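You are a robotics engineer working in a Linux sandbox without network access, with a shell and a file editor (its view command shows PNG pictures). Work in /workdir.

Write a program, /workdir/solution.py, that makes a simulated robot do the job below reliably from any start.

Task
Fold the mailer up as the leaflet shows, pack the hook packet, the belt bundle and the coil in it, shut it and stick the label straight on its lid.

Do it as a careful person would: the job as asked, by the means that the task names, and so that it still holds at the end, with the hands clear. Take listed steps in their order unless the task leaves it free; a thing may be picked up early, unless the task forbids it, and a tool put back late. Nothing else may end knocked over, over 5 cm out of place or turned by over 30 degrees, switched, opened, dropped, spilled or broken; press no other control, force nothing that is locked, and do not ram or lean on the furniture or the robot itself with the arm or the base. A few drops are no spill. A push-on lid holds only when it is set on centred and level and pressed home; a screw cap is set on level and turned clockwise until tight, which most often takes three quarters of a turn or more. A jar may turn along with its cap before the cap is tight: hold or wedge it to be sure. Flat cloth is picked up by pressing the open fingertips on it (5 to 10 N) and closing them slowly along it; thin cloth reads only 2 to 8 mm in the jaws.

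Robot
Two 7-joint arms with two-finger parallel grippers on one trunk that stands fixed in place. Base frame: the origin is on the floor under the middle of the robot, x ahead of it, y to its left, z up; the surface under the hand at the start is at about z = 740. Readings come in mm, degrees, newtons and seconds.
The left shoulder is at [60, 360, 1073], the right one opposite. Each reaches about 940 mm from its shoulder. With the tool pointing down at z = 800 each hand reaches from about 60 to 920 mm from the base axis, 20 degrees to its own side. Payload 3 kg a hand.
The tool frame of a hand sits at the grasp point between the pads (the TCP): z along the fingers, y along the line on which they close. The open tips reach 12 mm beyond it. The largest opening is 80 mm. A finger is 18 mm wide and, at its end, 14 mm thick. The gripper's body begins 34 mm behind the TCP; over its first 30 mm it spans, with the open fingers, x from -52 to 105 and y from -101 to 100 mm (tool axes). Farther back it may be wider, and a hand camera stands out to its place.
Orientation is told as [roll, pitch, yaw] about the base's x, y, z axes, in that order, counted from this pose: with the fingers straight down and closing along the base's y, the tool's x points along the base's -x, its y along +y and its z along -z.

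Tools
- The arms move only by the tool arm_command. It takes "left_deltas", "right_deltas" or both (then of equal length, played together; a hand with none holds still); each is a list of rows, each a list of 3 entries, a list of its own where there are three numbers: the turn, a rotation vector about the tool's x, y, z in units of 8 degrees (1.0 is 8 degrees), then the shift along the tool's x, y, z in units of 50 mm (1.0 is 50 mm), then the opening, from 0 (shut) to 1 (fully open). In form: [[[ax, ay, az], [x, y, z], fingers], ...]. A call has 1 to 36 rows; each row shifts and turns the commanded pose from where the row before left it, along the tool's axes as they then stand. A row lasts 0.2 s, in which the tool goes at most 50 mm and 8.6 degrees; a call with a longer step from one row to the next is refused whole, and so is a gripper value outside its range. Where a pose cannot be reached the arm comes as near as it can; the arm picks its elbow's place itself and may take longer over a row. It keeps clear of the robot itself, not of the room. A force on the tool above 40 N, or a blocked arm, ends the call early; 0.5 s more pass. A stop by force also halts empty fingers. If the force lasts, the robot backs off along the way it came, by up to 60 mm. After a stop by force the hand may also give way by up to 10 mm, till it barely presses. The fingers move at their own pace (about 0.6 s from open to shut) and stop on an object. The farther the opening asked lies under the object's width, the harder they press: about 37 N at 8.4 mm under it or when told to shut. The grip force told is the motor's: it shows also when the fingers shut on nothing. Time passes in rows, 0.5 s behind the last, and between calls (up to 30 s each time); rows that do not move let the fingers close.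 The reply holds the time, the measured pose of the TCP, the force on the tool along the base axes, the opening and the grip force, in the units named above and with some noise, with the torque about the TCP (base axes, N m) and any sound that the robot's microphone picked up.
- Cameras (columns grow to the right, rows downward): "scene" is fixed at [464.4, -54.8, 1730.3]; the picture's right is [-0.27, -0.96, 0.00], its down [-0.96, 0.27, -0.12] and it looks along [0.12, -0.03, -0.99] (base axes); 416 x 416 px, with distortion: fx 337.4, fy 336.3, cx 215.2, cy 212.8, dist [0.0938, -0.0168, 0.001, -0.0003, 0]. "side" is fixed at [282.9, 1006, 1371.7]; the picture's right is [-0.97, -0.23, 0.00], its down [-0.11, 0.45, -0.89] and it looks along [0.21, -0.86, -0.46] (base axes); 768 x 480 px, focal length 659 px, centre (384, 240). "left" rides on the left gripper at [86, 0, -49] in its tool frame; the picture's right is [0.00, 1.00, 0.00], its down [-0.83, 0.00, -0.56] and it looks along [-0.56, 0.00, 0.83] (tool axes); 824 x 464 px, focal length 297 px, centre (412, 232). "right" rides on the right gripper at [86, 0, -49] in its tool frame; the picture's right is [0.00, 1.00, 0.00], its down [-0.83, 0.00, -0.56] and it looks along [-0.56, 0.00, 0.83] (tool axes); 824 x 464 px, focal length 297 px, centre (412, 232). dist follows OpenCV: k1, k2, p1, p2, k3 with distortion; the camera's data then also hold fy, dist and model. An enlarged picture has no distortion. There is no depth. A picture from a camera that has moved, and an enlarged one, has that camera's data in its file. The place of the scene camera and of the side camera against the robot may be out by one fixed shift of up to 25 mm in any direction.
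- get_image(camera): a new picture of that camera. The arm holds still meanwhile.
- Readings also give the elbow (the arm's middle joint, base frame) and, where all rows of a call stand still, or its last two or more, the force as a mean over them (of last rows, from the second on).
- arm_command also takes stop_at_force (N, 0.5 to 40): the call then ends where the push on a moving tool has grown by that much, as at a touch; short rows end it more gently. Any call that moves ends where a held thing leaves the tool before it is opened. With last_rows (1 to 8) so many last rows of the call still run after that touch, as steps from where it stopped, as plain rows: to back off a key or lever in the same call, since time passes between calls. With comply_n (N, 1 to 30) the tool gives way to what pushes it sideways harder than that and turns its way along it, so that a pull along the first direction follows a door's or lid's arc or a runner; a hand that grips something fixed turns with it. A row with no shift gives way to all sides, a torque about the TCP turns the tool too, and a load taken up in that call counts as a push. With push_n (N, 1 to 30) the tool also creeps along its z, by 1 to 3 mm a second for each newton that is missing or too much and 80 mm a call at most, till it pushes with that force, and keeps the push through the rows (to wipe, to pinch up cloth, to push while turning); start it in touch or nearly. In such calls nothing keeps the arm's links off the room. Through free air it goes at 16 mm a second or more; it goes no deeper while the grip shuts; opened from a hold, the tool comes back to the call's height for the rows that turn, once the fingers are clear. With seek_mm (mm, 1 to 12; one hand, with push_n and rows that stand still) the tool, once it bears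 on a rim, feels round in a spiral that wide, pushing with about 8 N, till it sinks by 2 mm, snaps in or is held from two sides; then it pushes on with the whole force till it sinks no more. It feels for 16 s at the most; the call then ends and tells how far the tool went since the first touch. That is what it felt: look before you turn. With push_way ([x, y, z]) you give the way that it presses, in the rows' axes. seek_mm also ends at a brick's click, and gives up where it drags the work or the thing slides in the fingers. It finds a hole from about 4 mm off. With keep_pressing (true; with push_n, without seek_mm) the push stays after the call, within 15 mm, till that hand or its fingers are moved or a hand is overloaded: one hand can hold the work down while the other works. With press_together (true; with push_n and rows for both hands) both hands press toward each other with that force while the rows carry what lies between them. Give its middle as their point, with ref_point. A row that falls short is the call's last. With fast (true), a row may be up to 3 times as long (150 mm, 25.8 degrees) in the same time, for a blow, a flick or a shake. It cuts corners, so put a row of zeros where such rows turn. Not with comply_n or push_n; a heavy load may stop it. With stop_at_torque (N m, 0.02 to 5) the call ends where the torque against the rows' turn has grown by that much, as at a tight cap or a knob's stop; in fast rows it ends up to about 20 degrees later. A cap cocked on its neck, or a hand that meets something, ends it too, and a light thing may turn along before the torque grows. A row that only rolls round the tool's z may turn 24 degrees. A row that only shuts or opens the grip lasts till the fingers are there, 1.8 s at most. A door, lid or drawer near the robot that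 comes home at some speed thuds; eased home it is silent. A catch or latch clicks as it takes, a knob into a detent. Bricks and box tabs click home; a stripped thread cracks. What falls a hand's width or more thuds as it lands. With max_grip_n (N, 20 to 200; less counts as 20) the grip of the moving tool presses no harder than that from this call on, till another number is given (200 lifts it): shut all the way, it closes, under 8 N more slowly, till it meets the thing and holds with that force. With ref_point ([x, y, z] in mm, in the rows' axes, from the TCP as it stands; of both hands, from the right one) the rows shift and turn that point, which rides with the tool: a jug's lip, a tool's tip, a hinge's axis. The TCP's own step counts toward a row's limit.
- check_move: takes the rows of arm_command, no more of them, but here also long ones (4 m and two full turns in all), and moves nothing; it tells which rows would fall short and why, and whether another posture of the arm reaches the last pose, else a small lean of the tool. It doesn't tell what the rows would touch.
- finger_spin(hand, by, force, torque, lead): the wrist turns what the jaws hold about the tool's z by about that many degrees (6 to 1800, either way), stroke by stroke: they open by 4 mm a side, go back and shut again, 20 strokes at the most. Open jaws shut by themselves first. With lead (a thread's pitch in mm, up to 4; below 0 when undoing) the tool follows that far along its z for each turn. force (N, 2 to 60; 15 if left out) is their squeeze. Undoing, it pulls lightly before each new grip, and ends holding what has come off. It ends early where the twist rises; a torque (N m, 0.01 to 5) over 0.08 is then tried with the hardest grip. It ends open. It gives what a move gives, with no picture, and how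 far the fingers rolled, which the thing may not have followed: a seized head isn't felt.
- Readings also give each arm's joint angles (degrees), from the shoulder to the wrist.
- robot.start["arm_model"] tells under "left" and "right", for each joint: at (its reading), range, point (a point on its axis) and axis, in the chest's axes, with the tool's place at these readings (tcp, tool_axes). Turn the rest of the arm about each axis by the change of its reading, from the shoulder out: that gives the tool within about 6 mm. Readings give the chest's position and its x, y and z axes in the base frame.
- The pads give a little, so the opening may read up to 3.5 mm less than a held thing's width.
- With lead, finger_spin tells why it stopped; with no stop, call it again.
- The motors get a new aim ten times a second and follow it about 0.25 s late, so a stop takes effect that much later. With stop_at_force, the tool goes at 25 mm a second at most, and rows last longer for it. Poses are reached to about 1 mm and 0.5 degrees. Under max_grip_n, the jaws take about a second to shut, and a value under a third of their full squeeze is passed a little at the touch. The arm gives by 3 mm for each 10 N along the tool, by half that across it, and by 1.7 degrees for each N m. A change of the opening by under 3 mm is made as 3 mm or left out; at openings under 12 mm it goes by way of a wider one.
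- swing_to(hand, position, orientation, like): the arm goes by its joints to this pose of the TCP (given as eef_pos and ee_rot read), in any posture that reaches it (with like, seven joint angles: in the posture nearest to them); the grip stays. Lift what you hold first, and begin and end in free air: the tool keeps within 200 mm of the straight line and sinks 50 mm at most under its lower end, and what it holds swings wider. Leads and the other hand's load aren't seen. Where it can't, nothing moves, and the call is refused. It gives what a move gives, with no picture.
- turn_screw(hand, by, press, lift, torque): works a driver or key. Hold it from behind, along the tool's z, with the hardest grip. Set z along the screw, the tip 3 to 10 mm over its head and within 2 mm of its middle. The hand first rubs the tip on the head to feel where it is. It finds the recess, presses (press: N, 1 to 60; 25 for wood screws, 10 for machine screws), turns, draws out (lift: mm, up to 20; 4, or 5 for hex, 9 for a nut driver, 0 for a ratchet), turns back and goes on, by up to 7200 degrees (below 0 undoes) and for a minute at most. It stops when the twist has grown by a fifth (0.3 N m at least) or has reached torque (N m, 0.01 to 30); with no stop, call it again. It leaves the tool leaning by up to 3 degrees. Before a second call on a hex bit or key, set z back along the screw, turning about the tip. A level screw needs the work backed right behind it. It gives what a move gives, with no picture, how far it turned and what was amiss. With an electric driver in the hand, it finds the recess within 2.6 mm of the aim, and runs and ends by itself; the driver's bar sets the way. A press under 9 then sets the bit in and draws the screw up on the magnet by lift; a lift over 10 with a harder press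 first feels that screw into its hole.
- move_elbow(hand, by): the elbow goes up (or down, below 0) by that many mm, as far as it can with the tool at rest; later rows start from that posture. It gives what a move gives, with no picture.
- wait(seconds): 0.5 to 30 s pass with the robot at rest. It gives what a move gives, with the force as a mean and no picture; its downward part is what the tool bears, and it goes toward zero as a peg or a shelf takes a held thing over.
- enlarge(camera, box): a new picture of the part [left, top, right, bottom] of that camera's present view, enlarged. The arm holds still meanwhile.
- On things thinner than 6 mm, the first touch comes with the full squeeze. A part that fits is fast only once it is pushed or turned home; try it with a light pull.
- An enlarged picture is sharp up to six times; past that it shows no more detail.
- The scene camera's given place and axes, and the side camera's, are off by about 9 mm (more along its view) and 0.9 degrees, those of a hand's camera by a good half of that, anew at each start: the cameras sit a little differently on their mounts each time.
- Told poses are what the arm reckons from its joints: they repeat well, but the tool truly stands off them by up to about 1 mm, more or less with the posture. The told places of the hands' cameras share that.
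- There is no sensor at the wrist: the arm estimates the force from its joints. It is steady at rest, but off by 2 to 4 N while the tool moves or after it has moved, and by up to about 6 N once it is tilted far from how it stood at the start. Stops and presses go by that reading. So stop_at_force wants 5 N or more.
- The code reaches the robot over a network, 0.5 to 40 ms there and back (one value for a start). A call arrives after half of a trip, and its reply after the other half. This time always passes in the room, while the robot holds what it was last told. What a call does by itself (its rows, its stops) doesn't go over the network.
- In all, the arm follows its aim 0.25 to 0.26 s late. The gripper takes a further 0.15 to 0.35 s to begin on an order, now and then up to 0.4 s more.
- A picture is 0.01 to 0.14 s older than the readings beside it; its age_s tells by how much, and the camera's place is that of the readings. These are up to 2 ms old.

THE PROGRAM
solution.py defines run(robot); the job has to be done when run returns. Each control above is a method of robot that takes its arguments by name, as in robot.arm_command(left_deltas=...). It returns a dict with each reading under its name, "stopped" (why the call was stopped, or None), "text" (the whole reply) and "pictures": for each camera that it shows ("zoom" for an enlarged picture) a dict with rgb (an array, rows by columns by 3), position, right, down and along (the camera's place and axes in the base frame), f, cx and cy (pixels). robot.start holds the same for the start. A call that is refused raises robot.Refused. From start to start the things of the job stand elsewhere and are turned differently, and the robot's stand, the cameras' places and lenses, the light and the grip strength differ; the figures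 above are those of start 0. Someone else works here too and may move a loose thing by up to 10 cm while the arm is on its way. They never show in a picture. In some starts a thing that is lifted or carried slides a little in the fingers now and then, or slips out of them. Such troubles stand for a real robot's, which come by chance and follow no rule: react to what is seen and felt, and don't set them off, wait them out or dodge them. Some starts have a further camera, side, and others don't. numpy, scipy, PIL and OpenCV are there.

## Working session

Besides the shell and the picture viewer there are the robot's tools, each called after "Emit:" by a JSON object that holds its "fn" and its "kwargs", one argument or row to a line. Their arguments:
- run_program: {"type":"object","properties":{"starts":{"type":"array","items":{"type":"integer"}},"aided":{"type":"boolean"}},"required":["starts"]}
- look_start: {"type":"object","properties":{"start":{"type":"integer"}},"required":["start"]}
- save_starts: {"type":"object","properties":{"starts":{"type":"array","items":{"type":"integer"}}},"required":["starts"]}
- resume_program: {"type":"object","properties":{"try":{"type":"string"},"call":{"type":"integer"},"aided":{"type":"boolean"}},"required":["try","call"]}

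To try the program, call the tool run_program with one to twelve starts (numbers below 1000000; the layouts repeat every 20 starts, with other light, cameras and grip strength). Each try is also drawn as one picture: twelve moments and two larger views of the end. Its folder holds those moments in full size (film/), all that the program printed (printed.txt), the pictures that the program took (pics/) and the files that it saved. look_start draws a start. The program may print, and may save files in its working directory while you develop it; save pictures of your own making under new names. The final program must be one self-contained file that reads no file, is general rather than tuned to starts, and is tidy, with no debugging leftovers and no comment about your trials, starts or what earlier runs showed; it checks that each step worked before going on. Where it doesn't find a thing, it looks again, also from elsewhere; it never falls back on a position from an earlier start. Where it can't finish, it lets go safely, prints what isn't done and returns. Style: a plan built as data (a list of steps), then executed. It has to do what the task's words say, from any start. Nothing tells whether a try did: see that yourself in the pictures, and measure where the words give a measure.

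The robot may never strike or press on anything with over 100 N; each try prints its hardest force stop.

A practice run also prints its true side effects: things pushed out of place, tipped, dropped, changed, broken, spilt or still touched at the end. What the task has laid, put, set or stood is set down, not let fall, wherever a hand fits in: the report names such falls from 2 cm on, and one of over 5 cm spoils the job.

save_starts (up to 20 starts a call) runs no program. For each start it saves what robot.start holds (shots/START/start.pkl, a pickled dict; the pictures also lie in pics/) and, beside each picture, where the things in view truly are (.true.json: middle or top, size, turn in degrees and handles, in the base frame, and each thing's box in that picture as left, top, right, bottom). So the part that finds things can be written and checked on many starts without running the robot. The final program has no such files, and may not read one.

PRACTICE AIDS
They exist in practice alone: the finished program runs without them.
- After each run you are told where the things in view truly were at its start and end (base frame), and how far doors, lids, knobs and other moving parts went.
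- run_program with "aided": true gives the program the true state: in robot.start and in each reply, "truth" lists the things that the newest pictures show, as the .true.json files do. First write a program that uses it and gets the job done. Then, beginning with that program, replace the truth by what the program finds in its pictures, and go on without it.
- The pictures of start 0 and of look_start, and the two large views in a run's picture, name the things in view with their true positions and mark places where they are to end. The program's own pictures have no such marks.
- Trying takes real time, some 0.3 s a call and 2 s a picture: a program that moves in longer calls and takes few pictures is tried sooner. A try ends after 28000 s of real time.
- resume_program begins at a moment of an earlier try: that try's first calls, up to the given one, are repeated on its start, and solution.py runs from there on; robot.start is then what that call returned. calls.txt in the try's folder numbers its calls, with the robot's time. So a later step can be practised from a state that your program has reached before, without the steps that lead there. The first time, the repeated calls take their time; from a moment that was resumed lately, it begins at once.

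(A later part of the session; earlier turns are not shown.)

Emit:
{"fn": "run_program", "kwargs": {
  "starts": [140,141,142,143,144,145,147,149,150,154,155,157],
  "aided": true
}}

```text
start 140: the program ran to its end; ended at 93 s after 24 calls; force stops 0; side effects: sample label is still touched; picture: runs/115_start140/film.png
truly, at the start (base frame, mm): mailer middle [458.0, -29.0, 741.0], turned -102.0 degrees; hook packet middle [670.0, 162.0, 748.0], turned -180.0 degrees; mailer inside top [462.0, -30.0, 743.0], turned -102.0 degrees; belt bundle middle [433.0, 276.0, 748.0], turned 98.0 degrees; coil middle [629.0, 255.0, 748.0], turned -105.0 degrees; label middle [618.0, -351.0, 815.0], turned -90.0 degrees; mailer right back ear middle [518.0, -168.0, 741.0], turned to 0.0 degrees (shut 90.0, open 0.0); mailer right lid wing middle [605.0, -180.0, 741.0], turned to 0.0 degrees (shut 90.0, open 0.0); mailer back wall middle [545.0, -47.0, 741.0], turned to -0.0 degrees (shut 90.0, open 0.0); mailer lid middle [630.0, -65.0, 741.0], turned to -0.0 degrees (shut 90.0, open 0.0); mailer right outer wall middle [430.0, -164.0, 741.0], turned to -0.0 degrees (shut 90.0, open 0.0); mailer right wall top middle [422.0, -201.0, 741.0], turned to 0.0 degrees (shut 90.0, open 0.0); mailer left inner wall middle [501.0, 179.0, 741.0], turned to 0.0 degrees (shut 90.0, open 0.0); mailer tuck flap middle [711.0, -82.0, 741.0], turned to -0.0 degrees (shut 90.0, open 0.0); mailer right inner wall middle [414.0, -238.0, 741.0], turned to 0.0 degrees (shut 90.0, open 0.0); mailer left wall top middle [494.0, 143.0, 741.0], turned to 0.0 degrees (shut 90.0, open 0.0)
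truly, at the end (base frame, mm): mailer middle [458.0, -29.0, 741.0], turned -102.0 degrees; hook packet middle [670.0, 162.0, 748.0], turned -180.0 degrees; mailer inside top [462.0, -30.0, 743.0], turned -102.0 degrees; belt bundle middle [433.0, 276.0, 748.0], turned 98.0 degrees; coil middle [629.0, 255.0, 748.0], turned -105.0 degrees; label middle [665.0, -352.0, 901.0], turned -90.0 degrees; label feeder middle [656.0, -351.0, 777.0], turned -90.0 degrees; mailer right lid wing middle [605.0, -180.0, 741.0], turned to 0.0 degrees (shut 90.0, open 0.0); mailer right back ear middle [518.0, -168.0, 741.0], turned to 0.0 degrees (shut 90.0, open 0.0); mailer left inner wall middle [501.0, 179.0, 741.0], turned to 0.0 degrees (shut 90.0, open 0.0); mailer right inner wall middle [414.0, -238.0, 741.0], turned to 0.0 degrees (shut 90.0, open 0.0); mailer left wall top middle [494.0, 143.0, 741.0], turned to 0.0 degrees (shut 90.0, open 0.0); mailer right wall top middle [422.0, -201.0, 741.0], turned to 0.0 degrees (shut 90.0, open 0.0); mailer tuck flap middle [711.0, -82.0, 741.0], turned to -0.0 degrees (shut 90.0, open 0.0); mailer lid middle [630.0, -65.0, 741.0], turned to -0.0 degrees (shut 90.0, open 0.0); mailer right outer wall middle [430.0, -164.0, 741.0], turned to -0.0 degrees (shut 90.0, open 0.0)
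truly, parts that move: mailer right back ear turns from 90 (shut) to 0 (open) degrees: 0 at the start, 0 to 0 on the way, 0 at the end; mailer right lid wing turns from 90 (shut) to 0 (open) degrees: 0 at the start, 0 to 0 on the way, 0 at the end; mailer back wall turns from 90 (shut) to 0 (open) degrees: -0 at the start, -0 to -0 on the way, -0 at the end; mailer lid turns from 90 (shut) to 0 (open) degrees: -0 at the start, -0 to -0 on the way, -0 at the end; mailer right outer wall turns from 90 (shut) to 0 (open) degrees: -0 at the start, -0 to -0 on the way, -0 at the end; mailer right wall top turns from 90 (shut) to 0 (open) degrees: 0 at the start, 0 to 0 on the way, 0 at the end; mailer left inner wall turns from 90 (shut) to 0 (open) degrees: 0 at the start, 0 to 0 on the way, 0 at the end; mailer tuck flap turns from 90 (shut) to 0 (open) degrees: -0 at the start, -0 to -0 on the way, -0 at the end
ok to step 19

start 141: the program ran to its end; ended at 21 s after 7 calls; force stops 0; side effects: none; picture: runs/115_start141/film.png
truly, at the start (base frame, mm): mailer middle [466.0, -123.0, 741.0], turned -63.0 degrees; hook packet middle [448.0, 198.0, 748.0], turned -96.0 degrees; mailer inside top [469.0, -121.0, 743.0], turned -63.0 degrees; belt bundle middle [645.0, 270.0, 748.0], turned -29.0 degrees; coil middle [549.0, 214.0, 748.0], turned 22.0 degrees; label middle [628.0, -425.0, 815.0], turned -108.0 degrees; mailer right outer wall middle [529.0, -245.0, 741.0], turned to -0.0 degrees (shut 90.0, open 0.0); mailer front wall middle [387.0, -163.0, 741.0], turned to 0.0 degrees (shut 90.0, open 0.0); mailer right front ear middle [445.0, -273.0, 741.0], turned to -0.0 degrees (shut 90.0, open 0.0); mailer right back ear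 middle [600.0, -193.0, 741.0], turned to 0.0 degrees (shut 90.0, open 0.0); mailer back wall middle [545.0, -82.0, 741.0], turned to -0.0 degrees (shut 90.0, open 0.0); mailer right wall top middle [546.0, -279.0, 741.0], turned to 0.0 degrees (shut 90.0, open 0.0); mailer right inner wall middle [564.0, -312.0, 741.0], turned to 0.0 degrees (shut 90.0, open 0.0); mailer right lid wing middle [675.0, -147.0, 741.0], turned to 0.0 degrees (shut 90.0, open 0.0); mailer lid middle [622.0, -42.0, 741.0], turned to -0.0 degrees (shut 90.0, open 0.0); mailer left outer wall middle [403.0, 0.0, 741.0], turned to -0.0 degrees (shut 90.0, open 0.0)
truly, at the end (base frame, mm): mailer middle [466.0, -123.0, 741.0], turned -63.0 degrees; hook packet middle [448.0, 198.0, 748.0], turned -96.0 degrees; mailer inside top [469.0, -121.0, 743.0], turned -63.0 degrees; belt bundle middle [645.0, 270.0, 748.0], turned -29.0 degrees; coil middle [549.0, 214.0, 748.0], turned 22.0 degrees; label middle [632.0, -426.0, 816.0], turned -108.0 degrees; label feeder middle [665.0, -437.0, 777.0], turned -108.0 degrees; mailer right inner wall middle [564.0, -312.0, 741.0], turned to 0.0 degrees (shut 90.0, open 0.0); mailer right wall top middle [546.0, -279.0, 741.0], turned to 0.0 degrees (shut 90.0, open 0.0); mailer right outer wall middle [529.0, -245.0, 741.0], turned to -0.0 degrees (shut 90.0, open 0.0); mailer right front ear middle [445.0, -273.0, 741.0], turned to -0.0 degrees (shut 90.0, open 0.0); mailer right back ear middle [600.0, -193.0, 741.0], turned to 0.0 degrees (shut 90.0, open 0.0); mailer right lid wing middle [675.0, -147.0, 741.0], turned to 0.0 degrees (shut 90.0, open 0.0); mailer front wall middle [387.0, -163.0, 741.0], turned to 0.0 degrees (shut 90.0, open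 0.0); mailer back wall middle [545.0, -82.0, 741.0], turned to -0.0 degrees (shut 90.0, open 0.0); mailer lid middle [622.0, -42.0, 741.0], turned to -0.0 degrees (shut 90.0, open 0.0)
truly, parts that move: mailer right outer wall turns from 90 (shut) to 0 (open) degrees: -0 at the start, -0 to -0 on the way, -0 at the end; mailer front wall turns from 90 (shut) to 0 (open) degrees: 0 at the start, 0 to 0 on the way, 0 at the end; mailer right front ear turns from 90 (shut) to 0 (open) degrees: -0 at the start, -0 to -0 on the way, -0 at the end; mailer right back ear turns from 90 (shut) to 0 (open) degrees: 0 at the start, 0 to 0 on the way, 0 at the end; mailer back wall turns from 90 (shut) to 0 (open) degrees: -0 at the start, -0 to -0 on the way, -0 at the end; mailer right wall top turns from 90 (shut) to 0 (open) degrees: 0 at the start, 0 to 0 on the way, 0 at the end; mailer right inner wall turns from 90 (shut) to 0 (open) degrees: 0 at the start, 0 to 0 on the way, 0 at the end; mailer right lid wing turns from 90 (shut) to 0 (open) degrees: 0 at the start, 0 to 0 on the way, 0 at the end
ok to step 19

start 142: the program ran to its end; ended at 114 s after 28 calls; force stops 0; side effects: sample label is still touched; picture: runs/115_start142/film.png
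truly, at the start (base frame, mm): mailer middle [483.0, 18.0, 741.0], turned -113.0 degrees; hook packet middle [561.0, 451.0, 748.0], turned 102.0 degrees; mailer inside top [487.0, 16.0, 743.0], turned -113.0 degrees; belt bundle middle [370.0, 338.0, 748.0], turned -117.0 degrees; coil middle [482.0, 321.0, 748.0], turned 93.0 degrees; label middle [527.0, -330.0, 815.0], turned -123.0 degrees; mailer left inner wall middle [567.0, 214.0, 741.0], turned to 0.0 degrees (shut 90.0, open 0.0); mailer left wall top middle [552.0, 180.0, 741.0], turned to 0.0 degrees (shut 90.0, open 0.0); mailer right back ear middle [514.0, -130.0, 741.0], turned to 0.0 degrees (shut 90.0, open 0.0); mailer right outer wall middle [429.0, -109.0, 741.0], turned to -0.0 degrees (shut 90.0, open 0.0); mailer right lid wing middle [598.0, -159.0, 741.0], turned to 0.0 degrees (shut 90.0, open 0.0); mailer right wall top middle [414.0, -144.0, 741.0], turned to 0.0 degrees (shut 90.0, open 0.0); mailer back wall middle [565.0, -17.0, 741.0], turned to -0.0 degrees (shut 90.0, open 0.0); mailer left outer wall middle [537.0, 145.0, 741.0], turned to -0.0 degrees (shut 90.0, open 0.0); mailer right inner wall middle [399.0, -178.0, 741.0], turned to 0.0 degrees (shut 90.0, open 0.0); mailer left front ear middle [452.0, 166.0, 741.0], turned to -0.0 degrees (shut 90.0, open 0.0)
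truly, at the end (base frame, mm): mailer middle [483.0, 18.0, 741.0], turned -113.0 degrees; hook packet middle [561.0, 451.0, 748.0], turned 102.0 degrees; mailer inside top [487.0, 16.0, 743.0], turned -113.0 degrees; belt bundle middle [370.0, 338.0, 748.0], turned -117.0 degrees; coil middle [482.0, 321.0, 748.0], turned 93.0 degrees; label middle [564.0, -354.0, 906.0], turned -123.0 degrees; label feeder middle [559.0, -351.0, 777.0], turned -123.0 degrees; mailer right lid wing middle [598.0, -159.0, 741.0], turned to 0.0 degrees (shut 90.0, open 0.0); mailer right back ear middle [514.0, -130.0, 741.0], turned to 0.0 degrees (shut 90.0, open 0.0); mailer right inner wall middle [399.0, -178.0, 741.0], turned to 0.0 degrees (shut 90.0, open 0.0); mailer left inner wall middle [567.0, 214.0, 741.0], turned to 0.0 degrees (shut 90.0, open 0.0); mailer right wall top middle [414.0, -144.0, 741.0], turned to 0.0 degrees (shut 90.0, open 0.0); mailer left wall top middle [552.0, 180.0, 741.0], turned to 0.0 degrees (shut 90.0, open 0.0); mailer right outer wall middle [429.0, -109.0, 741.0], turned to -0.0 degrees (shut 90.0, open 0.0); mailer left outer wall middle [537.0, 145.0, 741.0], turned to -0.0 degrees (shut 90.0, open 0.0); mailer left front ear middle [452.0, 166.0, 741.0], turned to -0.0 degrees (shut 90.0, open 0.0)
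truly, parts that move: mailer left inner wall turns from 90 (shut) to 0 (open) degrees: 0 at the start, 0 to 0 on the way, 0 at the end; mailer left wall top turns from 90 (shut) to 0 (open) degrees: 0 at the start, 0 to 0 on the way, 0 at the end; mailer right back ear turns from 90 (shut) to 0 (open) degrees: 0 at the start, 0 to 0 on the way, 0 at the end; mailer right outer wall turns from 90 (shut) to 0 (open) degrees: -0 at the start, -0 to -0 on the way, -0 at the end; mailer right lid wing turns from 90 (shut) to 0 (open) degrees: 0 at the start, 0 to 0 on the way, 0 at the end; mailer right wall top turns from 90 (shut) to 0 (open) degrees: 0 at the start, 0 to 0 on the way, 0 at the end; mailer back wall turns from 90 (shut) to 0 (open) degrees: -0 at the start, -0 to -0 on the way, -0 at the end; mailer left outer wall turns from 90 (shut) to 0 (open) degrees: -0 at the start, -0 to -0 on the way, -0 at the end
ok to step 19

start 143: the program ran to its end; ended at 102 s after 24 calls; force stops 0; side effects: sample label is still touched; picture: runs/115_start143/film.png
truly, at the start (base frame, mm): mailer middle [570.0, -25.0, 741.0], turned 71.0 degrees; hook packet middle [390.0, 428.0, 748.0], turned 131.0 degrees; mailer inside top [566.0, -24.0, 743.0], turned 71.0 degrees; belt bundle middle [669.0, 289.0, 748.0], turned 164.0 degrees; coil middle [565.0, 273.0, 748.0], turned 50.0 degrees; label middle [572.0, -390.0, 815.0], turned -60.0 degrees; mailer left outer wall middle [525.0, -155.0, 741.0], turned to -0.0 degrees (shut 90.0, open 0.0); mailer left wall top middle [512.0, -191.0, 741.0], turned to 0.0 degrees (shut 90.0, open 0.0); mailer left inner wall middle [500.0, -226.0, 741.0], turned to 0.0 degrees (shut 90.0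, open 0.0); mailer left front ear middle [611.0, -171.0, 741.0], turned to -0.0 degrees (shut 90.0, open 0.0); mailer left back ear middle [447.0, -113.0, 741.0], turned to 0.0 degrees (shut 90.0, open 0.0); label feeder middle [605.0, -371.0, 777.0], turned -60.0 degrees; mailer front wall middle [653.0, -54.0, 741.0], turned to 0.0 degrees (shut 90.0, open 0.0); mailer back wall middle [486.0, 4.0, 741.0], turned to -0.0 degrees (shut 90.0, open 0.0); mailer left lid wing middle [366.0, -78.0, 741.0], turned to 0.0 degrees (shut 90.0, open 0.0); mailer right lid wing middle [443.0, 144.0, 741.0], turned to 0.0 degrees (shut 90.0, open 0.0)
truly, at the end (base frame, mm): mailer middle [570.0, -25.0, 741.0], turned 71.0 degrees; hook packet middle [390.0, 428.0, 748.0], turned 131.0 degrees; mailer inside top [566.0, -24.0, 743.0], turned 71.0 degrees; belt bundle middle [669.0, 289.0, 748.0], turned 164.0 degrees; coil middle [565.0, 273.0, 748.0], turned 50.0 degrees; label middle [611.0, -367.0, 905.0], turned -60.0 degrees; label feeder middle [605.0, -371.0, 777.0], turned -60.0 degrees; mailer left inner wall middle [500.0, -226.0, 741.0], turned to 0.0 degrees (shut 90.0, open 0.0); mailer left wall top middle [512.0, -191.0, 741.0], turned to 0.0 degrees (shut 90.0, open 0.0); mailer left front ear middle [611.0, -171.0, 741.0], turned to -0.0 degrees (shut 90.0, open 0.0); mailer left outer wall middle [525.0, -155.0, 741.0], turned to -0.0 degrees (shut 90.0, open 0.0); mailer right lid wing middle [443.0, 144.0, 741.0], turned to 0.0 degrees (shut 90.0, open 0.0); mailer right back ear middle [529.0, 121.0, 741.0], turned to 0.0 degrees (shut 90.0, open 0.0); mailer right inner wall middle [640.0, 176.0, 741.0], turned to 0.0 degrees (shut 90.0, open 0.0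); mailer left back ear middle [447.0, -113.0, 741.0], turned to 0.0 degrees (shut 90.0, open 0.0); mailer right wall top middle [628.0, 141.0, 741.0], turned to 0.0 degrees (shut 90.0, open 0.0)
truly, parts that move: mailer left outer wall turns from 90 (shut) to 0 (open) degrees: -0 at the start, -0 to -0 on the way, -0 at the end; mailer left wall top turns from 90 (shut) to 0 (open) degrees: 0 at the start, 0 to 0 on the way, 0 at the end; mailer left inner wall turns from 90 (shut) to 0 (open) degrees: 0 at the start, 0 to 0 on the way, 0 at the end; mailer left front ear turns from 90 (shut) to 0 (open) degrees: -0 at the start, -0 to -0 on the way, -0 at the end; mailer left back ear turns from 90 (shut) to 0 (open) degrees: 0 at the start, 0 to 0 on the way, 0 at the end; mailer front wall turns from 90 (shut) to 0 (open) degrees: 0 at the start, 0 to 0 on the way, 0 at the end; mailer back wall turns from 90 (shut) to 0 (open) degrees: -0 at the start, -0 to -0 on the way, -0 at the end; mailer left lid wing turns from 90 (shut) to 0 (open) degrees: 0 at the start, 0 to 0 on the way, 0 at the end
ok to step 19

start 144: the program ran to its end; ended at 19 s after 7 calls; force stops 0; side effects: sample label is still touched; picture: runs/115_start144/film.png
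truly, at the start (base frame, mm): mailer middle [508.0, -65.0, 741.0], turned -109.0 degrees; hook packet middle [455.0, 245.0, 748.0], turned -6.0 degrees; mailer inside top [512.0, -67.0, 743.0], turned -109.0 degrees; belt bundle middle [404.0, 168.0, 748.0], turned -133.0 degrees; coil middle [605.0, 316.0, 748.0], turned 142.0 degrees; label middle [683.0, -401.0, 815.0], turned -91.0 degrees; mailer right lid wing middle [637.0, -233.0, 741.0], turned to 0.0 degrees (shut 90.0, open 0.0); mailer right back ear middle [551.0, -211.0, 741.0], turned to 0.0 degrees (shut 90.0, open 0.0); mailer lid middle [674.0, -121.0, 741.0], turned to -0.0 degrees (shut 90.0, open 0.0); mailer back wall middle [592.0, -94.0, 741.0], turned to -0.0 degrees (shut 90.0, open 0.0); mailer left inner wall middle [576.0, 137.0, 741.0], turned to 0.0 degrees (shut 90.0, open 0.0); mailer tuck flap middle [753.0, -148.0, 741.0], turned to -0.0 degrees (shut 90.0, open 0.0); label feeder middle [721.0, -402.0, 777.0], turned -91.0 degrees; mailer right outer wall middle [464.0, -196.0, 741.0], turned to -0.0 degrees (shut 90.0, open 0.0); mailer right wall top middle [452.0, -232.0, 741.0], turned to 0.0 degrees (shut 90.0, open 0.0); mailer left wall top middle [564.0, 101.0, 741.0], turned to 0.0 degrees (shut 90.0, open 0.0)
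truly, at the end (base frame, mm): mailer middle [508.0, -65.0, 741.0], turned -109.0 degrees; hook packet middle [455.0, 245.0, 748.0], turned -6.0 degrees; mailer inside top [512.0, -67.0, 743.0], turned -109.0 degrees; belt bundle middle [404.0, 168.0, 748.0], turned -133.0 degrees; coil middle [605.0, 316.0, 748.0], turned 142.0 degrees; label middle [664.0, -401.0, 826.0], turned -92.0 degrees; label feeder middle [721.0, -402.0, 777.0], turned -91.0 degrees; mailer right lid wing middle [637.0, -233.0, 741.0], turned to 0.0 degrees (shut 90.0, open 0.0); mailer right back ear middle [551.0, -211.0, 741.0], turned to 0.0 degrees (shut 90.0, open 0.0); mailer right inner wall middle [440.0, -268.0, 741.0], turned to 0.0 degrees (shut 90.0, open 0.0); mailer right wall top middle [452.0, -232.0, 741.0], turned to 0.0 degrees (shut 90.0, open 0.0); mailer right outer wall middle [464.0, -196.0, 741.0], turned to -0.0 degrees (shut 90.0, open 0.0); mailer tuck flap middle [753.0, -148.0, 741.0], turned to -0.0 degrees (shut 90.0, open 0.0); mailer lid middle [674.0, -121.0, 741.0], turned to -0.0 degrees (shut 90.0, open 0.0); mailer back wall middle [592.0, -94.0, 741.0], turned to -0.0 degrees (shut 90.0, open 0.0); mailer left inner wall middle [576.0, 137.0, 741.0], turned to 0.0 degrees (shut 90.0, open 0.0)
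truly, parts that move: mailer right lid wing turns from 90 (shut) to 0 (open) degrees: 0 at the start, 0 to 0 on the way, 0 at the end; mailer right back ear turns from 90 (shut) to 0 (open) degrees: 0 at the start, 0 to 0 on the way, 0 at the end; mailer lid turns from 90 (shut) to 0 (open) degrees: -0 at the start, -0 to -0 on the way, -0 at the end; mailer back wall turns from 90 (shut) to 0 (open) degrees: -0 at the start, -0 to -0 on the way, -0 at the end; mailer left inner wall turns from 90 (shut) to 0 (open) degrees: 0 at the start, 0 to 0 on the way, 0 at the end; mailer tuck flap turns from 90 (shut) to 0 (open) degrees: -0 at the start, -0 to -0 on the way, -0 at the end; mailer right outer wall turns from 90 (shut) to 0 (open) degrees: -0 at the start, -0 to -0 on the way, -0 at the end; mailer right wall top turns from 90 (shut) to 0 (open) degrees: 0 at the start, 0 to 0 on the way, 0 at the end
ok to step 19

start 145: the program ran to its end; ended at 86 s after 20 calls; force stops 0; side effects: sample label is still touched; picture: runs/115_start145/film.png
truly, at the start (base frame, mm): mailer middle [474.0, -111.0, 741.0], turned -86.0 degrees; hook packet middle [418.0, 236.0, 748.0], turned -163.0 degrees; mailer inside top [478.0, -111.0, 743.0], turned -86.0 degrees; belt bundle middle [637.0, 129.0, 748.0], turned 68.0 degrees; coil middle [380.0, 138.0, 748.0], turned -50.0 degrees; label middle [549.0, -457.0, 815.0], turned -66.0 degrees; mailer right outer wall middle [484.0, -249.0, 741.0], turned to -0.0 degrees (shut 90.0, open 0.0); mailer right wall top middle [487.0, -286.0, 741.0], turned to 0.0 degrees (shut 90.0, open 0.0); mailer right back ear middle [570.0, -228.0, 741.0], turned to 0.0 degrees (shut 90.0, open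 0.0); mailer right inner wall middle [490.0, -323.0, 741.0], turned to 0.0 degrees (shut 90.0, open 0.0); mailer right front ear middle [396.0, -241.0, 741.0], turned to -0.0 degrees (shut 90.0, open 0.0); mailer back wall middle [563.0, -105.0, 741.0], turned to -0.0 degrees (shut 90.0, open 0.0); mailer right lid wing middle [657.0, -215.0, 741.0], turned to 0.0 degrees (shut 90.0, open 0.0); label feeder middle [584.0, -442.0, 777.0], turned -66.0 degrees; mailer front wall middle [386.0, -117.0, 741.0], turned to 0.0 degrees (shut 90.0, open 0.0); mailer left inner wall middle [459.0, 102.0, 741.0], turned to 0.0 degrees (shut 90.0, open 0.0)
truly, at the end (base frame, mm): mailer middle [474.0, -111.0, 741.0], turned -86.0 degrees; hook packet middle [418.0, 236.0, 748.0], turned -163.0 degrees; mailer inside top [478.0, -111.0, 743.0], turned -86.0 degrees; belt bundle middle [637.0, 129.0, 748.0], turned 68.0 degrees; coil middle [380.0, 138.0, 748.0], turned -50.0 degrees; label middle [589.0, -439.0, 907.0], turned -66.0 degrees; label feeder middle [583.0, -442.0, 777.0], turned -66.0 degrees; mailer right inner wall middle [490.0, -323.0, 741.0], turned to 0.0 degrees (shut 90.0, open 0.0); mailer right wall top middle [487.0, -286.0, 741.0], turned to 0.0 degrees (shut 90.0, open 0.0); mailer right back ear middle [570.0, -228.0, 741.0], turned to 0.0 degrees (shut 90.0, open 0.0); mailer right outer wall middle [484.0, -249.0, 741.0], turned to -0.0 degrees (shut 90.0, open 0.0); mailer right lid wing middle [657.0, -215.0, 741.0], turned to 0.0 degrees (shut 90.0, open 0.0); mailer left inner wall middle [459.0, 102.0, 741.0], turned to 0.0 degrees (shut 90.0, open 0.0); mailer left wall top middle [461.0, 64.0, 741.0], turned to 0.0 degrees (shut 90.0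, open 0.0); mailer right front ear middle [396.0, -241.0, 741.0], turned to -0.0 degrees (shut 90.0, open 0.0); mailer left back ear middle [552.0, 19.0, 741.0], turned to 0.0 degrees (shut 90.0, open 0.0)
truly, parts that move: mailer right outer wall turns from 90 (shut) to 0 (open) degrees: -0 at the start, -0 to -0 on the way, -0 at the end; mailer right wall top turns from 90 (shut) to 0 (open) degrees: 0 at the start, 0 to 0 on the way, 0 at the end; mailer right back ear turns from 90 (shut) to 0 (open) degrees: 0 at the start, 0 to 0 on the way, 0 at the end; mailer right inner wall turns from 90 (shut) to 0 (open) degrees: 0 at the start, 0 to 0 on the way, 0 at the end; mailer right front ear turns from 90 (shut) to 0 (open) degrees: -0 at the start, -0 to -0 on the way, -0 at the end; mailer back wall turns from 90 (shut) to 0 (open) degrees: -0 at the start, -0 to -0 on the way, -0 at the end; mailer right lid wing turns from 90 (shut) to 0 (open) degrees: 0 at the start, 0 to 0 on the way, 0 at the end; mailer front wall turns from 90 (shut) to 0 (open) degrees: 0 at the start, 0 to 0 on the way, 0 at the end
ok to step 19

start 147: the program ran to its end; ended at 19 s after 7 calls; force stops 0; side effects: sample label is still touched; picture: runs/115_start147/film.png
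truly, at the start (base frame, mm): mailer middle [653.0, -45.0, 741.0], turned 113.0 degrees; hook packet middle [442.0, 185.0, 748.0], turned -47.0 degrees; mailer inside top [650.0, -47.0, 743.0], turned 113.0 degrees; belt bundle middle [582.0, 383.0, 748.0], turned 8.0 degrees; coil middle [428.0, 304.0, 748.0], turned -32.0 degrees; label middle [710.0, -361.0, 815.0], turned -85.0 degrees; mailer left back ear middle [621.0, -193.0, 741.0], turned to 0.0 degrees (shut 90.0, open 0.0); mailer left outer wall middle [707.0, -173.0, 741.0], turned to -0.0 degrees (shut 90.0, open 0.0); mailer left wall top middle [721.0, -208.0, 741.0], turned to 0.0 degrees (shut 90.0, open 0.0); mailer left inner wall middle [736.0, -242.0, 741.0], turned to 0.0 degrees (shut 90.0, open 0.0); mailer left lid wing middle [537.0, -222.0, 741.0], turned to 0.0 degrees (shut 90.0, open 0.0); label feeder middle [748.0, -357.0, 777.0], turned -85.0 degrees; mailer back wall middle [572.0, -80.0, 741.0], turned to -0.0 degrees (shut 90.0, open 0.0); mailer left front ear middle [782.0, -126.0, 741.0], turned to -0.0 degrees (shut 90.0, open 0.0); mailer lid middle [492.0, -113.0, 741.0], turned to -0.0 degrees (shut 90.0, open 0.0); mailer front wall middle [735.0, -11.0, 741.0], turned to 0.0 degrees (shut 90.0, open 0.0)
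truly, at the end (base frame, mm): mailer middle [653.0, -45.0, 741.0], turned 113.0 degrees; hook packet middle [442.0, 185.0, 748.0], turned -47.0 degrees; mailer inside top [650.0, -47.0, 743.0], turned 113.0 degrees; belt bundle middle [582.0, 383.0, 748.0], turned 8.0 degrees; coil middle [428.0, 304.0, 748.0], turned -32.0 degrees; label middle [691.0, -360.0, 826.0], turned -83.0 degrees; label feeder middle [748.0, -357.0, 777.0], turned -85.0 degrees; mailer left inner wall middle [736.0, -242.0, 741.0], turned to 0.0 degrees (shut 90.0, open 0.0); mailer left wall top middle [721.0, -208.0, 741.0], turned to 0.0 degrees (shut 90.0, open 0.0); mailer left back ear middle [621.0, -193.0, 741.0], turned to 0.0 degrees (shut 90.0, open 0.0); mailer left lid wing middle [537.0, -222.0, 741.0], turned to 0.0 degrees (shut 90.0, open 0.0); mailer left outer wall middle [707.0, -173.0, 741.0], turned to -0.0 degrees (shut 90.0, open 0.0); mailer left front ear middle [782.0, -126.0, 741.0], turned to -0.0 degrees (shut 90.0, open 0.0); mailer back wall middle [572.0, -80.0, 741.0], turned to -0.0 degrees (shut 90.0, open 0.0); mailer lid middle [492.0, -113.0, 741.0], turned to -0.0 degrees (shut 90.0, open 0.0); mailer tuck flap middle [415.0, -145.0, 741.0], turned to -0.0 degrees (shut 90.0, open 0.0)
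truly, parts that move: mailer left back ear turns from 90 (shut) to 0 (open) degrees: 0 at the start, 0 to 0 on the way, 0 at the end; mailer left outer wall turns from 90 (shut) to 0 (open) degrees: -0 at the start, -0 to -0 on the way, -0 at the end; mailer left wall top turns from 90 (shut) to 0 (open) degrees: 0 at the start, 0 to 0 on the way, 0 at the end; mailer left inner wall turns from 90 (shut) to 0 (open) degrees: 0 at the start, 0 to 0 on the way, 0 at the end; mailer left lid wing turns from 90 (shut) to 0 (open) degrees: 0 at the start, 0 to 0 on the way, 0 at the end; mailer back wall turns from 90 (shut) to 0 (open) degrees: -0 at the start, -0 to -0 on the way, -0 at the end; mailer left front ear turns from 90 (shut) to 0 (open) degrees: -0 at the start, -0 to -0 on the way, -0 at the end; mailer lid turns from 90 (shut) to 0 (open) degrees: -0 at the start, -0 to -0 on the way, -0 at the end
ok to step 19

start 149: the program ran to its end; ended at 118 s after 30 calls; force stops 2, the hardest at 40 N; side effects: sample label is still touched; picture: runs/115_start149/film.png
truly, at the start (base frame, mm): mailer middle [485.0, 62.0, 741.0], turned -72.0 degrees; hook packet middle [374.0, 372.0, 748.0], turned -75.0 degrees; mailer inside top [489.0, 63.0, 743.0], turned -72.0 degrees; belt bundle middle [371.0, 476.0, 748.0], turned 135.0 degrees; coil middle [577.0, 380.0, 748.0], turned -95.0 degrees; label middle [460.0, -316.0, 815.0], turned -93.0 degrees; mailer right back ear middle [607.0, -28.0, 741.0], turned to 0.0 degrees (shut 90.0, open 0.0); mailer right lid wing middle [688.0, 6.0, 741.0], turned to 0.0 degrees (shut 90.0, open 0.0); mailer right outer wall middle [528.0, -69.0, 741.0], turned to -0.0 degrees (shut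 90.0, open 0.0); mailer back wall middle [569.0, 90.0, 741.0], turned to -0.0 degrees (shut 90.0, open 0.0); mailer right wall top middle [540.0, -105.0, 741.0], turned to 0.0 degrees (shut 90.0, open 0.0); mailer lid middle [651.0, 117.0, 741.0], turned to -0.0 degrees (shut 90.0, open 0.0); mailer right inner wall middle [552.0, -140.0, 741.0], turned to 0.0 degrees (shut 90.0, open 0.0); mailer left inner wall middle [417.0, 264.0, 741.0], turned to 0.0 degrees (shut 90.0, open 0.0); mailer tuck flap middle [730.0, 144.0, 741.0], turned to -0.0 degrees (shut 90.0, open 0.0); mailer right front ear middle [441.0, -83.0, 741.0], turned to -0.0 degrees (shut 90.0, open 0.0)
truly, at the end (base frame, mm): mailer middle [485.0, 62.0, 741.0], turned -72.0 degrees; hook packet middle [374.0, 372.0, 748.0], turned -75.0 degrees; mailer inside top [489.0, 63.0, 743.0], turned -72.0 degrees; belt bundle middle [371.0, 476.0, 748.0], turned 135.0 degrees; coil middle [577.0, 380.0, 748.0], turned -95.0 degrees; label middle [504.0, -317.0, 904.0], turned -93.0 degrees; label feeder middle [498.0, -318.0, 777.0], turned -93.0 degrees; mailer right inner wall middle [552.0, -140.0, 741.0], turned to 0.0 degrees (shut 90.0, open 0.0); mailer right wall top middle [540.0, -105.0, 741.0], turned to 0.0 degrees (shut 90.0, open 0.0); mailer right front ear middle [441.0, -83.0, 741.0], turned to -0.0 degrees (shut 90.0, open 0.0); mailer right outer wall middle [528.0, -69.0, 741.0], turned to -0.0 degrees (shut 90.0, open 0.0); mailer left inner wall middle [417.0, 264.0, 741.0], turned to 0.0 degrees (shut 90.0, open 0.0); mailer left wall top middle [429.0, 229.0, 741.0], turned to 0.0 degrees (shut 90.0, open 0.0); mailer right back ear middle [607.0, -28.0, 741.0], turned to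 0.0 degrees (shut 90.0, open 0.0); mailer left back ear middle [528.0, 207.0, 741.0], turned to 0.0 degrees (shut 90.0, open 0.0); mailer left lid wing middle [614.0, 229.0, 741.0], turned to 0.0 degrees (shut 90.0, open 0.0)
truly, parts that move: mailer right back ear turns from 90 (shut) to 0 (open) degrees: 0 at the start, 0 to 0 on the way, 0 at the end; mailer right lid wing turns from 90 (shut) to 0 (open) degrees: 0 at the start, 0 to 0 on the way, 0 at the end; mailer right outer wall turns from 90 (shut) to 0 (open) degrees: -0 at the start, -0 to -0 on the way, -0 at the end; mailer back wall turns from 90 (shut) to 0 (open) degrees: -0 at the start, -0 to -0 on the way, -0 at the end; mailer right wall top turns from 90 (shut) to 0 (open) degrees: 0 at the start, 0 to 0 on the way, 0 at the end; mailer lid turns from 90 (shut) to 0 (open) degrees: -0 at the start, -0 to -0 on the way, -0 at the end; mailer right inner wall turns from 90 (shut) to 0 (open) degrees: 0 at the start, 0 to 0 on the way, 0 at the end; mailer left inner wall turns from 90 (shut) to 0 (open) degrees: 0 at the start, 0 to 0 on the way, 0 at the end
ok to step 19

start 150: the program ran to its end; ended at 81 s after 20 calls; force stops 0; side effects: sample label is still touched; picture: runs/115_start150/film.png
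truly, at the start (base frame, mm): mailer middle [541.0, -161.0, 741.0], turned 5.0 degrees; hook packet middle [505.0, 267.0, 748.0], turned -61.0 degrees; mailer inside top [541.0, -157.0, 743.0], turned 5.0 degrees; belt bundle middle [293.0, 121.0, 748.0], turned 52.0 degrees; coil middle [406.0, 184.0, 748.0], turned 161.0 degrees; label middle [561.0, -390.0, 815.0], turned -116.0 degrees; mailer tuck flap middle [517.0, 97.0, 741.0], turned to -0.0 degrees (shut 90.0, open 0.0); mailer lid middle [525.0, 14.0, 741.0], turned to -0.0 degrees (shut 90.0, open 0.0); mailer right lid wing middle [642.0, 24.0, 741.0], turned to 0.0 degrees (shut 90.0, open 0.0); mailer left lid wing middle [408.0, 3.0, 741.0], turned to 0.0 degrees (shut 90.0, open 0.0); label feeder middle [595.0, -407.0, 777.0], turned -116.0 degrees; mailer back wall middle [533.0, -73.0, 741.0], turned to -0.0 degrees (shut 90.0, open 0.0); mailer front wall middle [549.0, -249.0, 741.0], turned to 0.0 degrees (shut 90.0, open 0.0); mailer right front ear middle [673.0, -236.0, 741.0], turned to -0.0 degrees (shut 90.0, open 0.0); mailer right back ear middle [657.0, -63.0, 741.0], turned to 0.0 degrees (shut 90.0, open 0.0); mailer left back ear middle [410.0, -86.0, 741.0], turned to 0.0 degrees (shut 90.0, open 0.0)
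truly, at the end (base frame, mm): mailer middle [541.0, -161.0, 741.0], turned 5.0 degrees; hook packet middle [505.0, 267.0, 748.0], turned -61.0 degrees; mailer inside top [541.0, -157.0, 743.0], turned 5.0 degrees; belt bundle middle [293.0, 121.0, 748.0], turned 52.0 degrees; coil middle [406.0, 184.0, 748.0], turned 161.0 degrees; label middle [600.0, -409.0, 907.0], turned -116.0 degrees; label feeder middle [594.0, -407.0, 777.0], turned -116.0 degrees; mailer front wall middle [549.0, -249.0, 741.0], turned to 0.0 degrees (shut 90.0, open 0.0); mailer tuck flap middle [517.0, 97.0, 741.0], turned to -0.0 degrees (shut 90.0, open 0.0); mailer right front ear middle [673.0, -236.0, 741.0], turned to -0.0 degrees (shut 90.0, open 0.0); mailer lid middle [525.0, 14.0, 741.0], turned to -0.0 degrees (shut 90.0, open 0.0); mailer left front ear middle [426.0, -259.0, 741.0], turned to -0.0 degrees (shut 90.0, open 0.0); mailer right lid wing middle [642.0, 24.0, 741.0], turned to 0.0 degrees (shut 90.0, open 0.0); mailer left lid wing middle [408.0, 3.0, 741.0], turned to 0.0 degrees (shut 90.0, open 0.0); mailer right outer wall middle [679.0, -148.0, 741.0], turned to -0.0 degrees (shut 90.0, open 0.0); mailer back wall middle [533.0, -73.0, 741.0], turned to -0.0 degrees (shut 90.0, open 0.0)
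truly, parts that move: mailer tuck flap turns from 90 (shut) to 0 (open) degrees: -0 at the start, -0 to -0 on the way, -0 at the end; mailer lid turns from 90 (shut) to 0 (open) degrees: -0 at the start, -0 to -0 on the way, -0 at the end; mailer right lid wing turns from 90 (shut) to 0 (open) degrees: 0 at the start, 0 to 0 on the way, 0 at the end; mailer left lid wing turns from 90 (shut) to 0 (open) degrees: 0 at the start, 0 to 0 on the way, 0 at the end; mailer back wall turns from 90 (shut) to 0 (open) degrees: -0 at the start, -0 to -0 on the way, -0 at the end; mailer front wall turns from 90 (shut) to 0 (open) degrees: 0 at the start, 0 to 0 on the way, 0 at the end; mailer right front ear turns from 90 (shut) to 0 (open) degrees: -0 at the start, -0 to -0 on the way, -0 at the end; mailer right back ear turns from 90 (shut) to 0 (open) degrees: 0 at the start, 0 to 0 on the way, 0 at the end
ok to step 19

start 154: the program ran to its end; ended at 40 s after 11 calls; force stops 0; side effects: none; picture: runs/115_start154/film.png
truly, at the start (base frame, mm): mailer middle [604.0, -7.0, 741.0], turned 156.0 degrees; hook packet middle [704.0, 199.0, 748.0], turned -134.0 degrees; mailer inside top [602.0, -11.0, 743.0], turned 156.0 degrees; belt bundle middle [597.0, 343.0, 748.0], turned 29.0 degrees; coil middle [433.0, 246.0, 748.0], turned 62.0 degrees; label middle [431.0, -437.0, 815.0], turned -127.0 degrees; mailer left lid wing middle [640.0, -215.0, 741.0], turned to 0.0 degrees (shut 90.0, open 0.0); mailer tuck flap middle [499.0, -244.0, 741.0], turned to -0.0 degrees (shut 90.0, open 0.0); mailer lid middle [532.0, -168.0, 741.0], turned to -0.0 degrees (shut 90.0, open 0.0); mailer left back ear middle [681.0, -137.0, 741.0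], turned to 0.0 degrees (shut 90.0, open 0.0); mailer back wall middle [568.0, -88.0, 741.0], turned to -0.0 degrees (shut 90.0, open 0.0); mailer right lid wing middle [425.0, -120.0, 741.0], turned to 0.0 degrees (shut 90.0, open 0.0); label feeder middle [461.0, -461.0, 777.0], turned -127.0 degrees; mailer right front ear middle [526.0, 122.0, 741.0], turned to -0.0 degrees (shut 90.0, open 0.0); mailer left outer wall middle [730.0, -63.0, 741.0], turned to -0.0 degrees (shut 90.0, open 0.0); mailer right back ear middle [455.0, -37.0, 741.0], turned to 0.0 degrees (shut 90.0, open 0.0)
truly, at the end (base frame, mm): mailer middle [604.0, -7.0, 741.0], turned 156.0 degrees; hook packet middle [704.0, 199.0, 748.0], turned -134.0 degrees; mailer inside top [602.0, -11.0, 743.0], turned 156.0 degrees; belt bundle middle [597.0, 343.0, 748.0], turned 29.0 degrees; coil middle [433.0, 246.0, 748.0], turned 62.0 degrees; label middle [446.0, -449.0, 815.0], turned -127.0 degrees; label feeder middle [461.0, -461.0, 777.0], turned -127.0 degrees; mailer tuck flap middle [499.0, -244.0, 741.0], turned to -0.0 degrees (shut 90.0, open 0.0); mailer lid middle [532.0, -168.0, 741.0], turned to -0.0 degrees (shut 90.0, open 0.0); mailer right lid wing middle [425.0, -120.0, 741.0], turned to 0.0 degrees (shut 90.0, open 0.0); mailer left lid wing middle [640.0, -215.0, 741.0], turned to 0.0 degrees (shut 90.0, open 0.0); mailer right front ear middle [526.0, 122.0, 741.0], turned to -0.0 degrees (shut 90.0, open 0.0); mailer front wall middle [639.0, 73.0, 741.0], turned to 0.0 degrees (shut 90.0, open 0.0); mailer back wall middle [568.0, -88.0, 741.0], turned to -0.0 degrees (shut 90.0, open 0.0); mailer right back ear middle [455.0, -37.0, 741.0], turned to 0.0 degrees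 (shut 90.0, open 0.0); mailer right outer wall middle [477.0, 49.0, 741.0], turned to -0.0 degrees (shut 90.0, open 0.0)
truly, parts that move: mailer left lid wing turns from 90 (shut) to 0 (open) degrees: 0 at the start, 0 to 0 on the way, 0 at the end; mailer tuck flap turns from 90 (shut) to 0 (open) degrees: -0 at the start, -0 to -0 on the way, -0 at the end; mailer lid turns from 90 (shut) to 0 (open) degrees: -0 at the start, -0 to -0 on the way, -0 at the end; mailer left back ear turns from 90 (shut) to 0 (open) degrees: 0 at the start, 0 to 0 on the way, 0 at the end; mailer back wall turns from 90 (shut) to 0 (open) degrees: -0 at the start, -0 to -0 on the way, -0 at the end; mailer right lid wing turns from 90 (shut) to 0 (open) degrees: 0 at the start, 0 to 0 on the way, 0 at the end; mailer right front ear turns from 90 (shut) to 0 (open) degrees: -0 at the start, -0 to -0 on the way, -0 at the end; mailer left outer wall turns from 90 (shut) to 0 (open) degrees: -0 at the start, -0 to -0 on the way, -0 at the end
ok to step 19

start 155: the program ran to its end; ended at 55 s after 15 calls; force stops 0; side effects: sample label is still touched; picture: runs/115_start155/film.png
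truly, at the start (base frame, mm): mailer middle [463.0, 67.0, 741.0], turned -157.0 degrees; hook packet middle [408.0, 275.0, 748.0], turned 156.0 degrees; mailer inside top [465.0, 64.0, 743.0], turned -157.0 degrees; belt bundle middle [312.0, 233.0, 748.0], turned -6.0 degrees; coil middle [306.0, 413.0, 748.0], turned 140.0 degrees; label middle [587.0, -323.0, 815.0], turned -126.0 degrees; mailer front wall middle [429.0, 149.0, 741.0], turned to 0.0 degrees (shut 90.0, open 0.0); mailer left front ear middle [544.0, 195.0, 741.0], turned to -0.0 degrees (shut 90.0, open 0.0); mailer lid middle [531.0, -95.0, 741.0], turned to -0.0 degrees (shut 90.0, open 0.0); mailer tuck flap middle [563.0, -171.0, 741.0], turned to -0.0 degrees (shut 90.0, open 0.0); mailer left lid wing middle [639.0, -49.0, 741.0], turned to 0.0 degrees (shut 90.0, open 0.0); mailer back wall middle [497.0, -15.0, 741.0], turned to -0.0 degrees (shut 90.0, open 0.0); mailer right lid wing middle [422.0, -140.0, 741.0], turned to 0.0 degrees (shut 90.0, open 0.0); mailer left outer wall middle [590.0, 120.0, 741.0], turned to -0.0 degrees (shut 90.0, open 0.0); mailer right front ear middle [315.0, 100.0, 741.0], turned to -0.0 degrees (shut 90.0, open 0.0); mailer left wall top middle [625.0, 135.0, 741.0], turned to 0.0 degrees (shut 90.0, open 0.0)
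truly, at the end (base frame, mm): mailer middle [463.0, 67.0, 741.0], turned -157.0 degrees; hook packet middle [408.0, 275.0, 748.0], turned 156.0 degrees; mailer inside top [465.0, 64.0, 743.0], turned -157.0 degrees; belt bundle middle [312.0, 233.0, 748.0], turned -6.0 degrees; coil middle [306.0, 413.0, 748.0], turned 140.0 degrees; label middle [572.0, -312.0, 827.0], turned -125.0 degrees; label feeder middle [618.0, -346.0, 777.0], turned -126.0 degrees; mailer tuck flap middle [563.0, -171.0, 741.0], turned to -0.0 degrees (shut 90.0, open 0.0); mailer right lid wing middle [422.0, -140.0, 741.0], turned to 0.0 degrees (shut 90.0, open 0.0); mailer lid middle [531.0, -95.0, 741.0], turned to -0.0 degrees (shut 90.0, open 0.0); mailer left lid wing middle [639.0, -49.0, 741.0], turned to 0.0 degrees (shut 90.0, open 0.0); mailer back wall middle [497.0, -15.0, 741.0], turned to -0.0 degrees (shut 90.0, open 0.0); mailer right back ear middle [382.0, -61.0, 741.0], turned to 0.0 degrees (shut 90.0, open 0.0); mailer front wall middle [429.0, 149.0, 741.0], turned to 0.0 degrees (shut 90.0, open 0.0); mailer left front ear middle [544.0, 195.0, 741.0], turned to -0.0 degrees (shut 90.0, open 0.0); mailer left back ear middle [611.0, 35.0, 741.0], turned to 0.0 degrees (shut 90.0, open 0.0)
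truly, parts that move: mailer front wall turns from 90 (shut) to 0 (open) degrees: 0 at the start, 0 to 0 on the way, 0 at the end; mailer left front ear turns from 90 (shut) to 0 (open) degrees: -0 at the start, -0 to -0 on the way, -0 at the end; mailer lid turns from 90 (shut) to 0 (open) degrees: -0 at the start, -0 to -0 on the way, -0 at the end; mailer tuck flap turns from 90 (shut) to 0 (open) degrees: -0 at the start, -0 to -0 on the way, -0 at the end; mailer left lid wing turns from 90 (shut) to 0 (open) degrees: 0 at the start, 0 to 0 on the way, 0 at the end; mailer back wall turns from 90 (shut) to 0 (open) degrees: -0 at the start, -0 to -0 on the way, -0 at the end; mailer right lid wing turns from 90 (shut) to 0 (open) degrees: 0 at the start, 0 to 0 on the way, 0 at the end; mailer left outer wall turns from 90 (shut) to 0 (open) degrees: -0 at the start, -0 to -0 on the way, -0 at the end
ok to step 19

start 157: the program ran to its end; ended at 57 s after 15 calls; force stops 0; side effects: none; picture: runs/115_start157/film.png
truly, at the start (base frame, mm): mailer middle [413.0, 147.0, 741.0], turned -130.0 degrees; hook packet middle [489.0, 439.0, 748.0], turned 76.0 degrees; mailer inside top [416.0, 144.0, 743.0], turned -130.0 degrees; belt bundle middle [378.0, 376.0, 748.0], turned -79.0 degrees; coil middle [666.0, 202.0, 748.0], turned -170.0 degrees; label middle [619.0, -325.0, 815.0], turned -67.0 degrees; mailer lid middle [547.0, 34.0, 741.0], turned to -0.0 degrees (shut 90.0, open 0.0); mailer tuck flap middle [611.0, -20.0, 741.0], turned to -0.0 degrees (shut 90.0, open 0.0); mailer left front ear middle [427.0, 298.0, 741.0], turned to -0.0 degrees (shut 90.0, open 0.0); mailer right lid wing middle [471.0, -56.0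, 741.0], turned to 0.0 degrees (shut 90.0, open 0.0); mailer back wall middle [481.0, 90.0, 741.0], turned to -0.0 degrees (shut 90.0, open 0.0); mailer right back ear middle [400.0, -4.0, 741.0], turned to 0.0 degrees (shut 90.0, open 0.0); mailer left lid wing middle [623.0, 124.0, 741.0], turned to 0.0 degrees (shut 90.0, open 0.0); mailer left wall top middle [527.0, 281.0, 741.0], turned to 0.0 degrees (shut 90.0, open 0.0); mailer left outer wall middle [502.0, 252.0, 741.0], turned to -0.0 degrees (shut 90.0, open 0.0); mailer front wall middle [346.0, 204.0, 741.0], turned to 0.0 degrees (shut 90.0, open 0.0)
truly, at the end (base frame, mm): mailer middle [413.0, 147.0, 741.0], turned -130.0 degrees; hook packet middle [489.0, 439.0, 748.0], turned 76.0 degrees; mailer inside top [416.0, 144.0, 743.0], turned -130.0 degrees; belt bundle middle [378.0, 376.0, 748.0], turned -79.0 degrees; coil middle [666.0, 202.0, 748.0], turned -170.0 degrees; label middle [654.0, -315.0, 816.0], turned -67.0 degrees; label feeder middle [654.0, -310.0, 777.0], turned -67.0 degrees; mailer right lid wing middle [471.0, -56.0, 741.0], turned to 0.0 degrees (shut 90.0, open 0.0); mailer left front ear middle [427.0, 298.0, 741.0], turned to -0.0 degrees (shut 90.0, open 0.0); mailer tuck flap middle [611.0, -20.0, 741.0], turned to -0.0 degrees (shut 90.0, open 0.0); mailer left wall top middle [527.0, 281.0, 741.0], turned to 0.0 degrees (shut 90.0, open 0.0); mailer left outer wall middle [502.0, 252.0, 741.0], turned to -0.0 degrees (shut 90.0, open 0.0); mailer front wall middle [346.0, 204.0, 741.0], turned to 0.0 degrees (shut 90.0, open 0.0); mailer left inner wall middle [551.0, 310.0, 741.0], turned to 0.0 degrees (shut 90.0, open 0.0); mailer lid middle [547.0, 34.0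, 741.0], turned to -0.0 degrees (shut 90.0, open 0.0); mailer right back ear middle [400.0, -4.0, 741.0], turned to 0.0 degrees (shut 90.0, open 0.0)
truly, parts that move: mailer lid turns from 90 (shut) to 0 (open) degrees: -0 at the start, -0 to -0 on the way, -0 at the end; mailer tuck flap turns from 90 (shut) to 0 (open) degrees: -0 at the start, -0 to -0 on the way, -0 at the end; mailer left front ear turns from 90 (shut) to 0 (open) degrees: -0 at the start, -0 to -0 on the way, -0 at the end; mailer right lid wing turns from 90 (shut) to 0 (open) degrees: 0 at the start, 0 to 0 on the way, 0 at the end; mailer back wall turns from 90 (shut) to 0 (open) degrees: -0 at the start, -0 to -0 on the way, -0 at the end; mailer right back ear turns from 90 (shut) to 0 (open) degrees: 0 at the start, 0 to 0 on the way, 0 at the end; mailer left lid wing turns from 90 (shut) to 0 (open) degrees: 0 at the start, 0 to 0 on the way, 0 at the end; mailer left wall top turns from 90 (shut) to 0 (open) degrees: 0 at the start, 0 to 0 on the way, 0 at the end
ok to step 19
```

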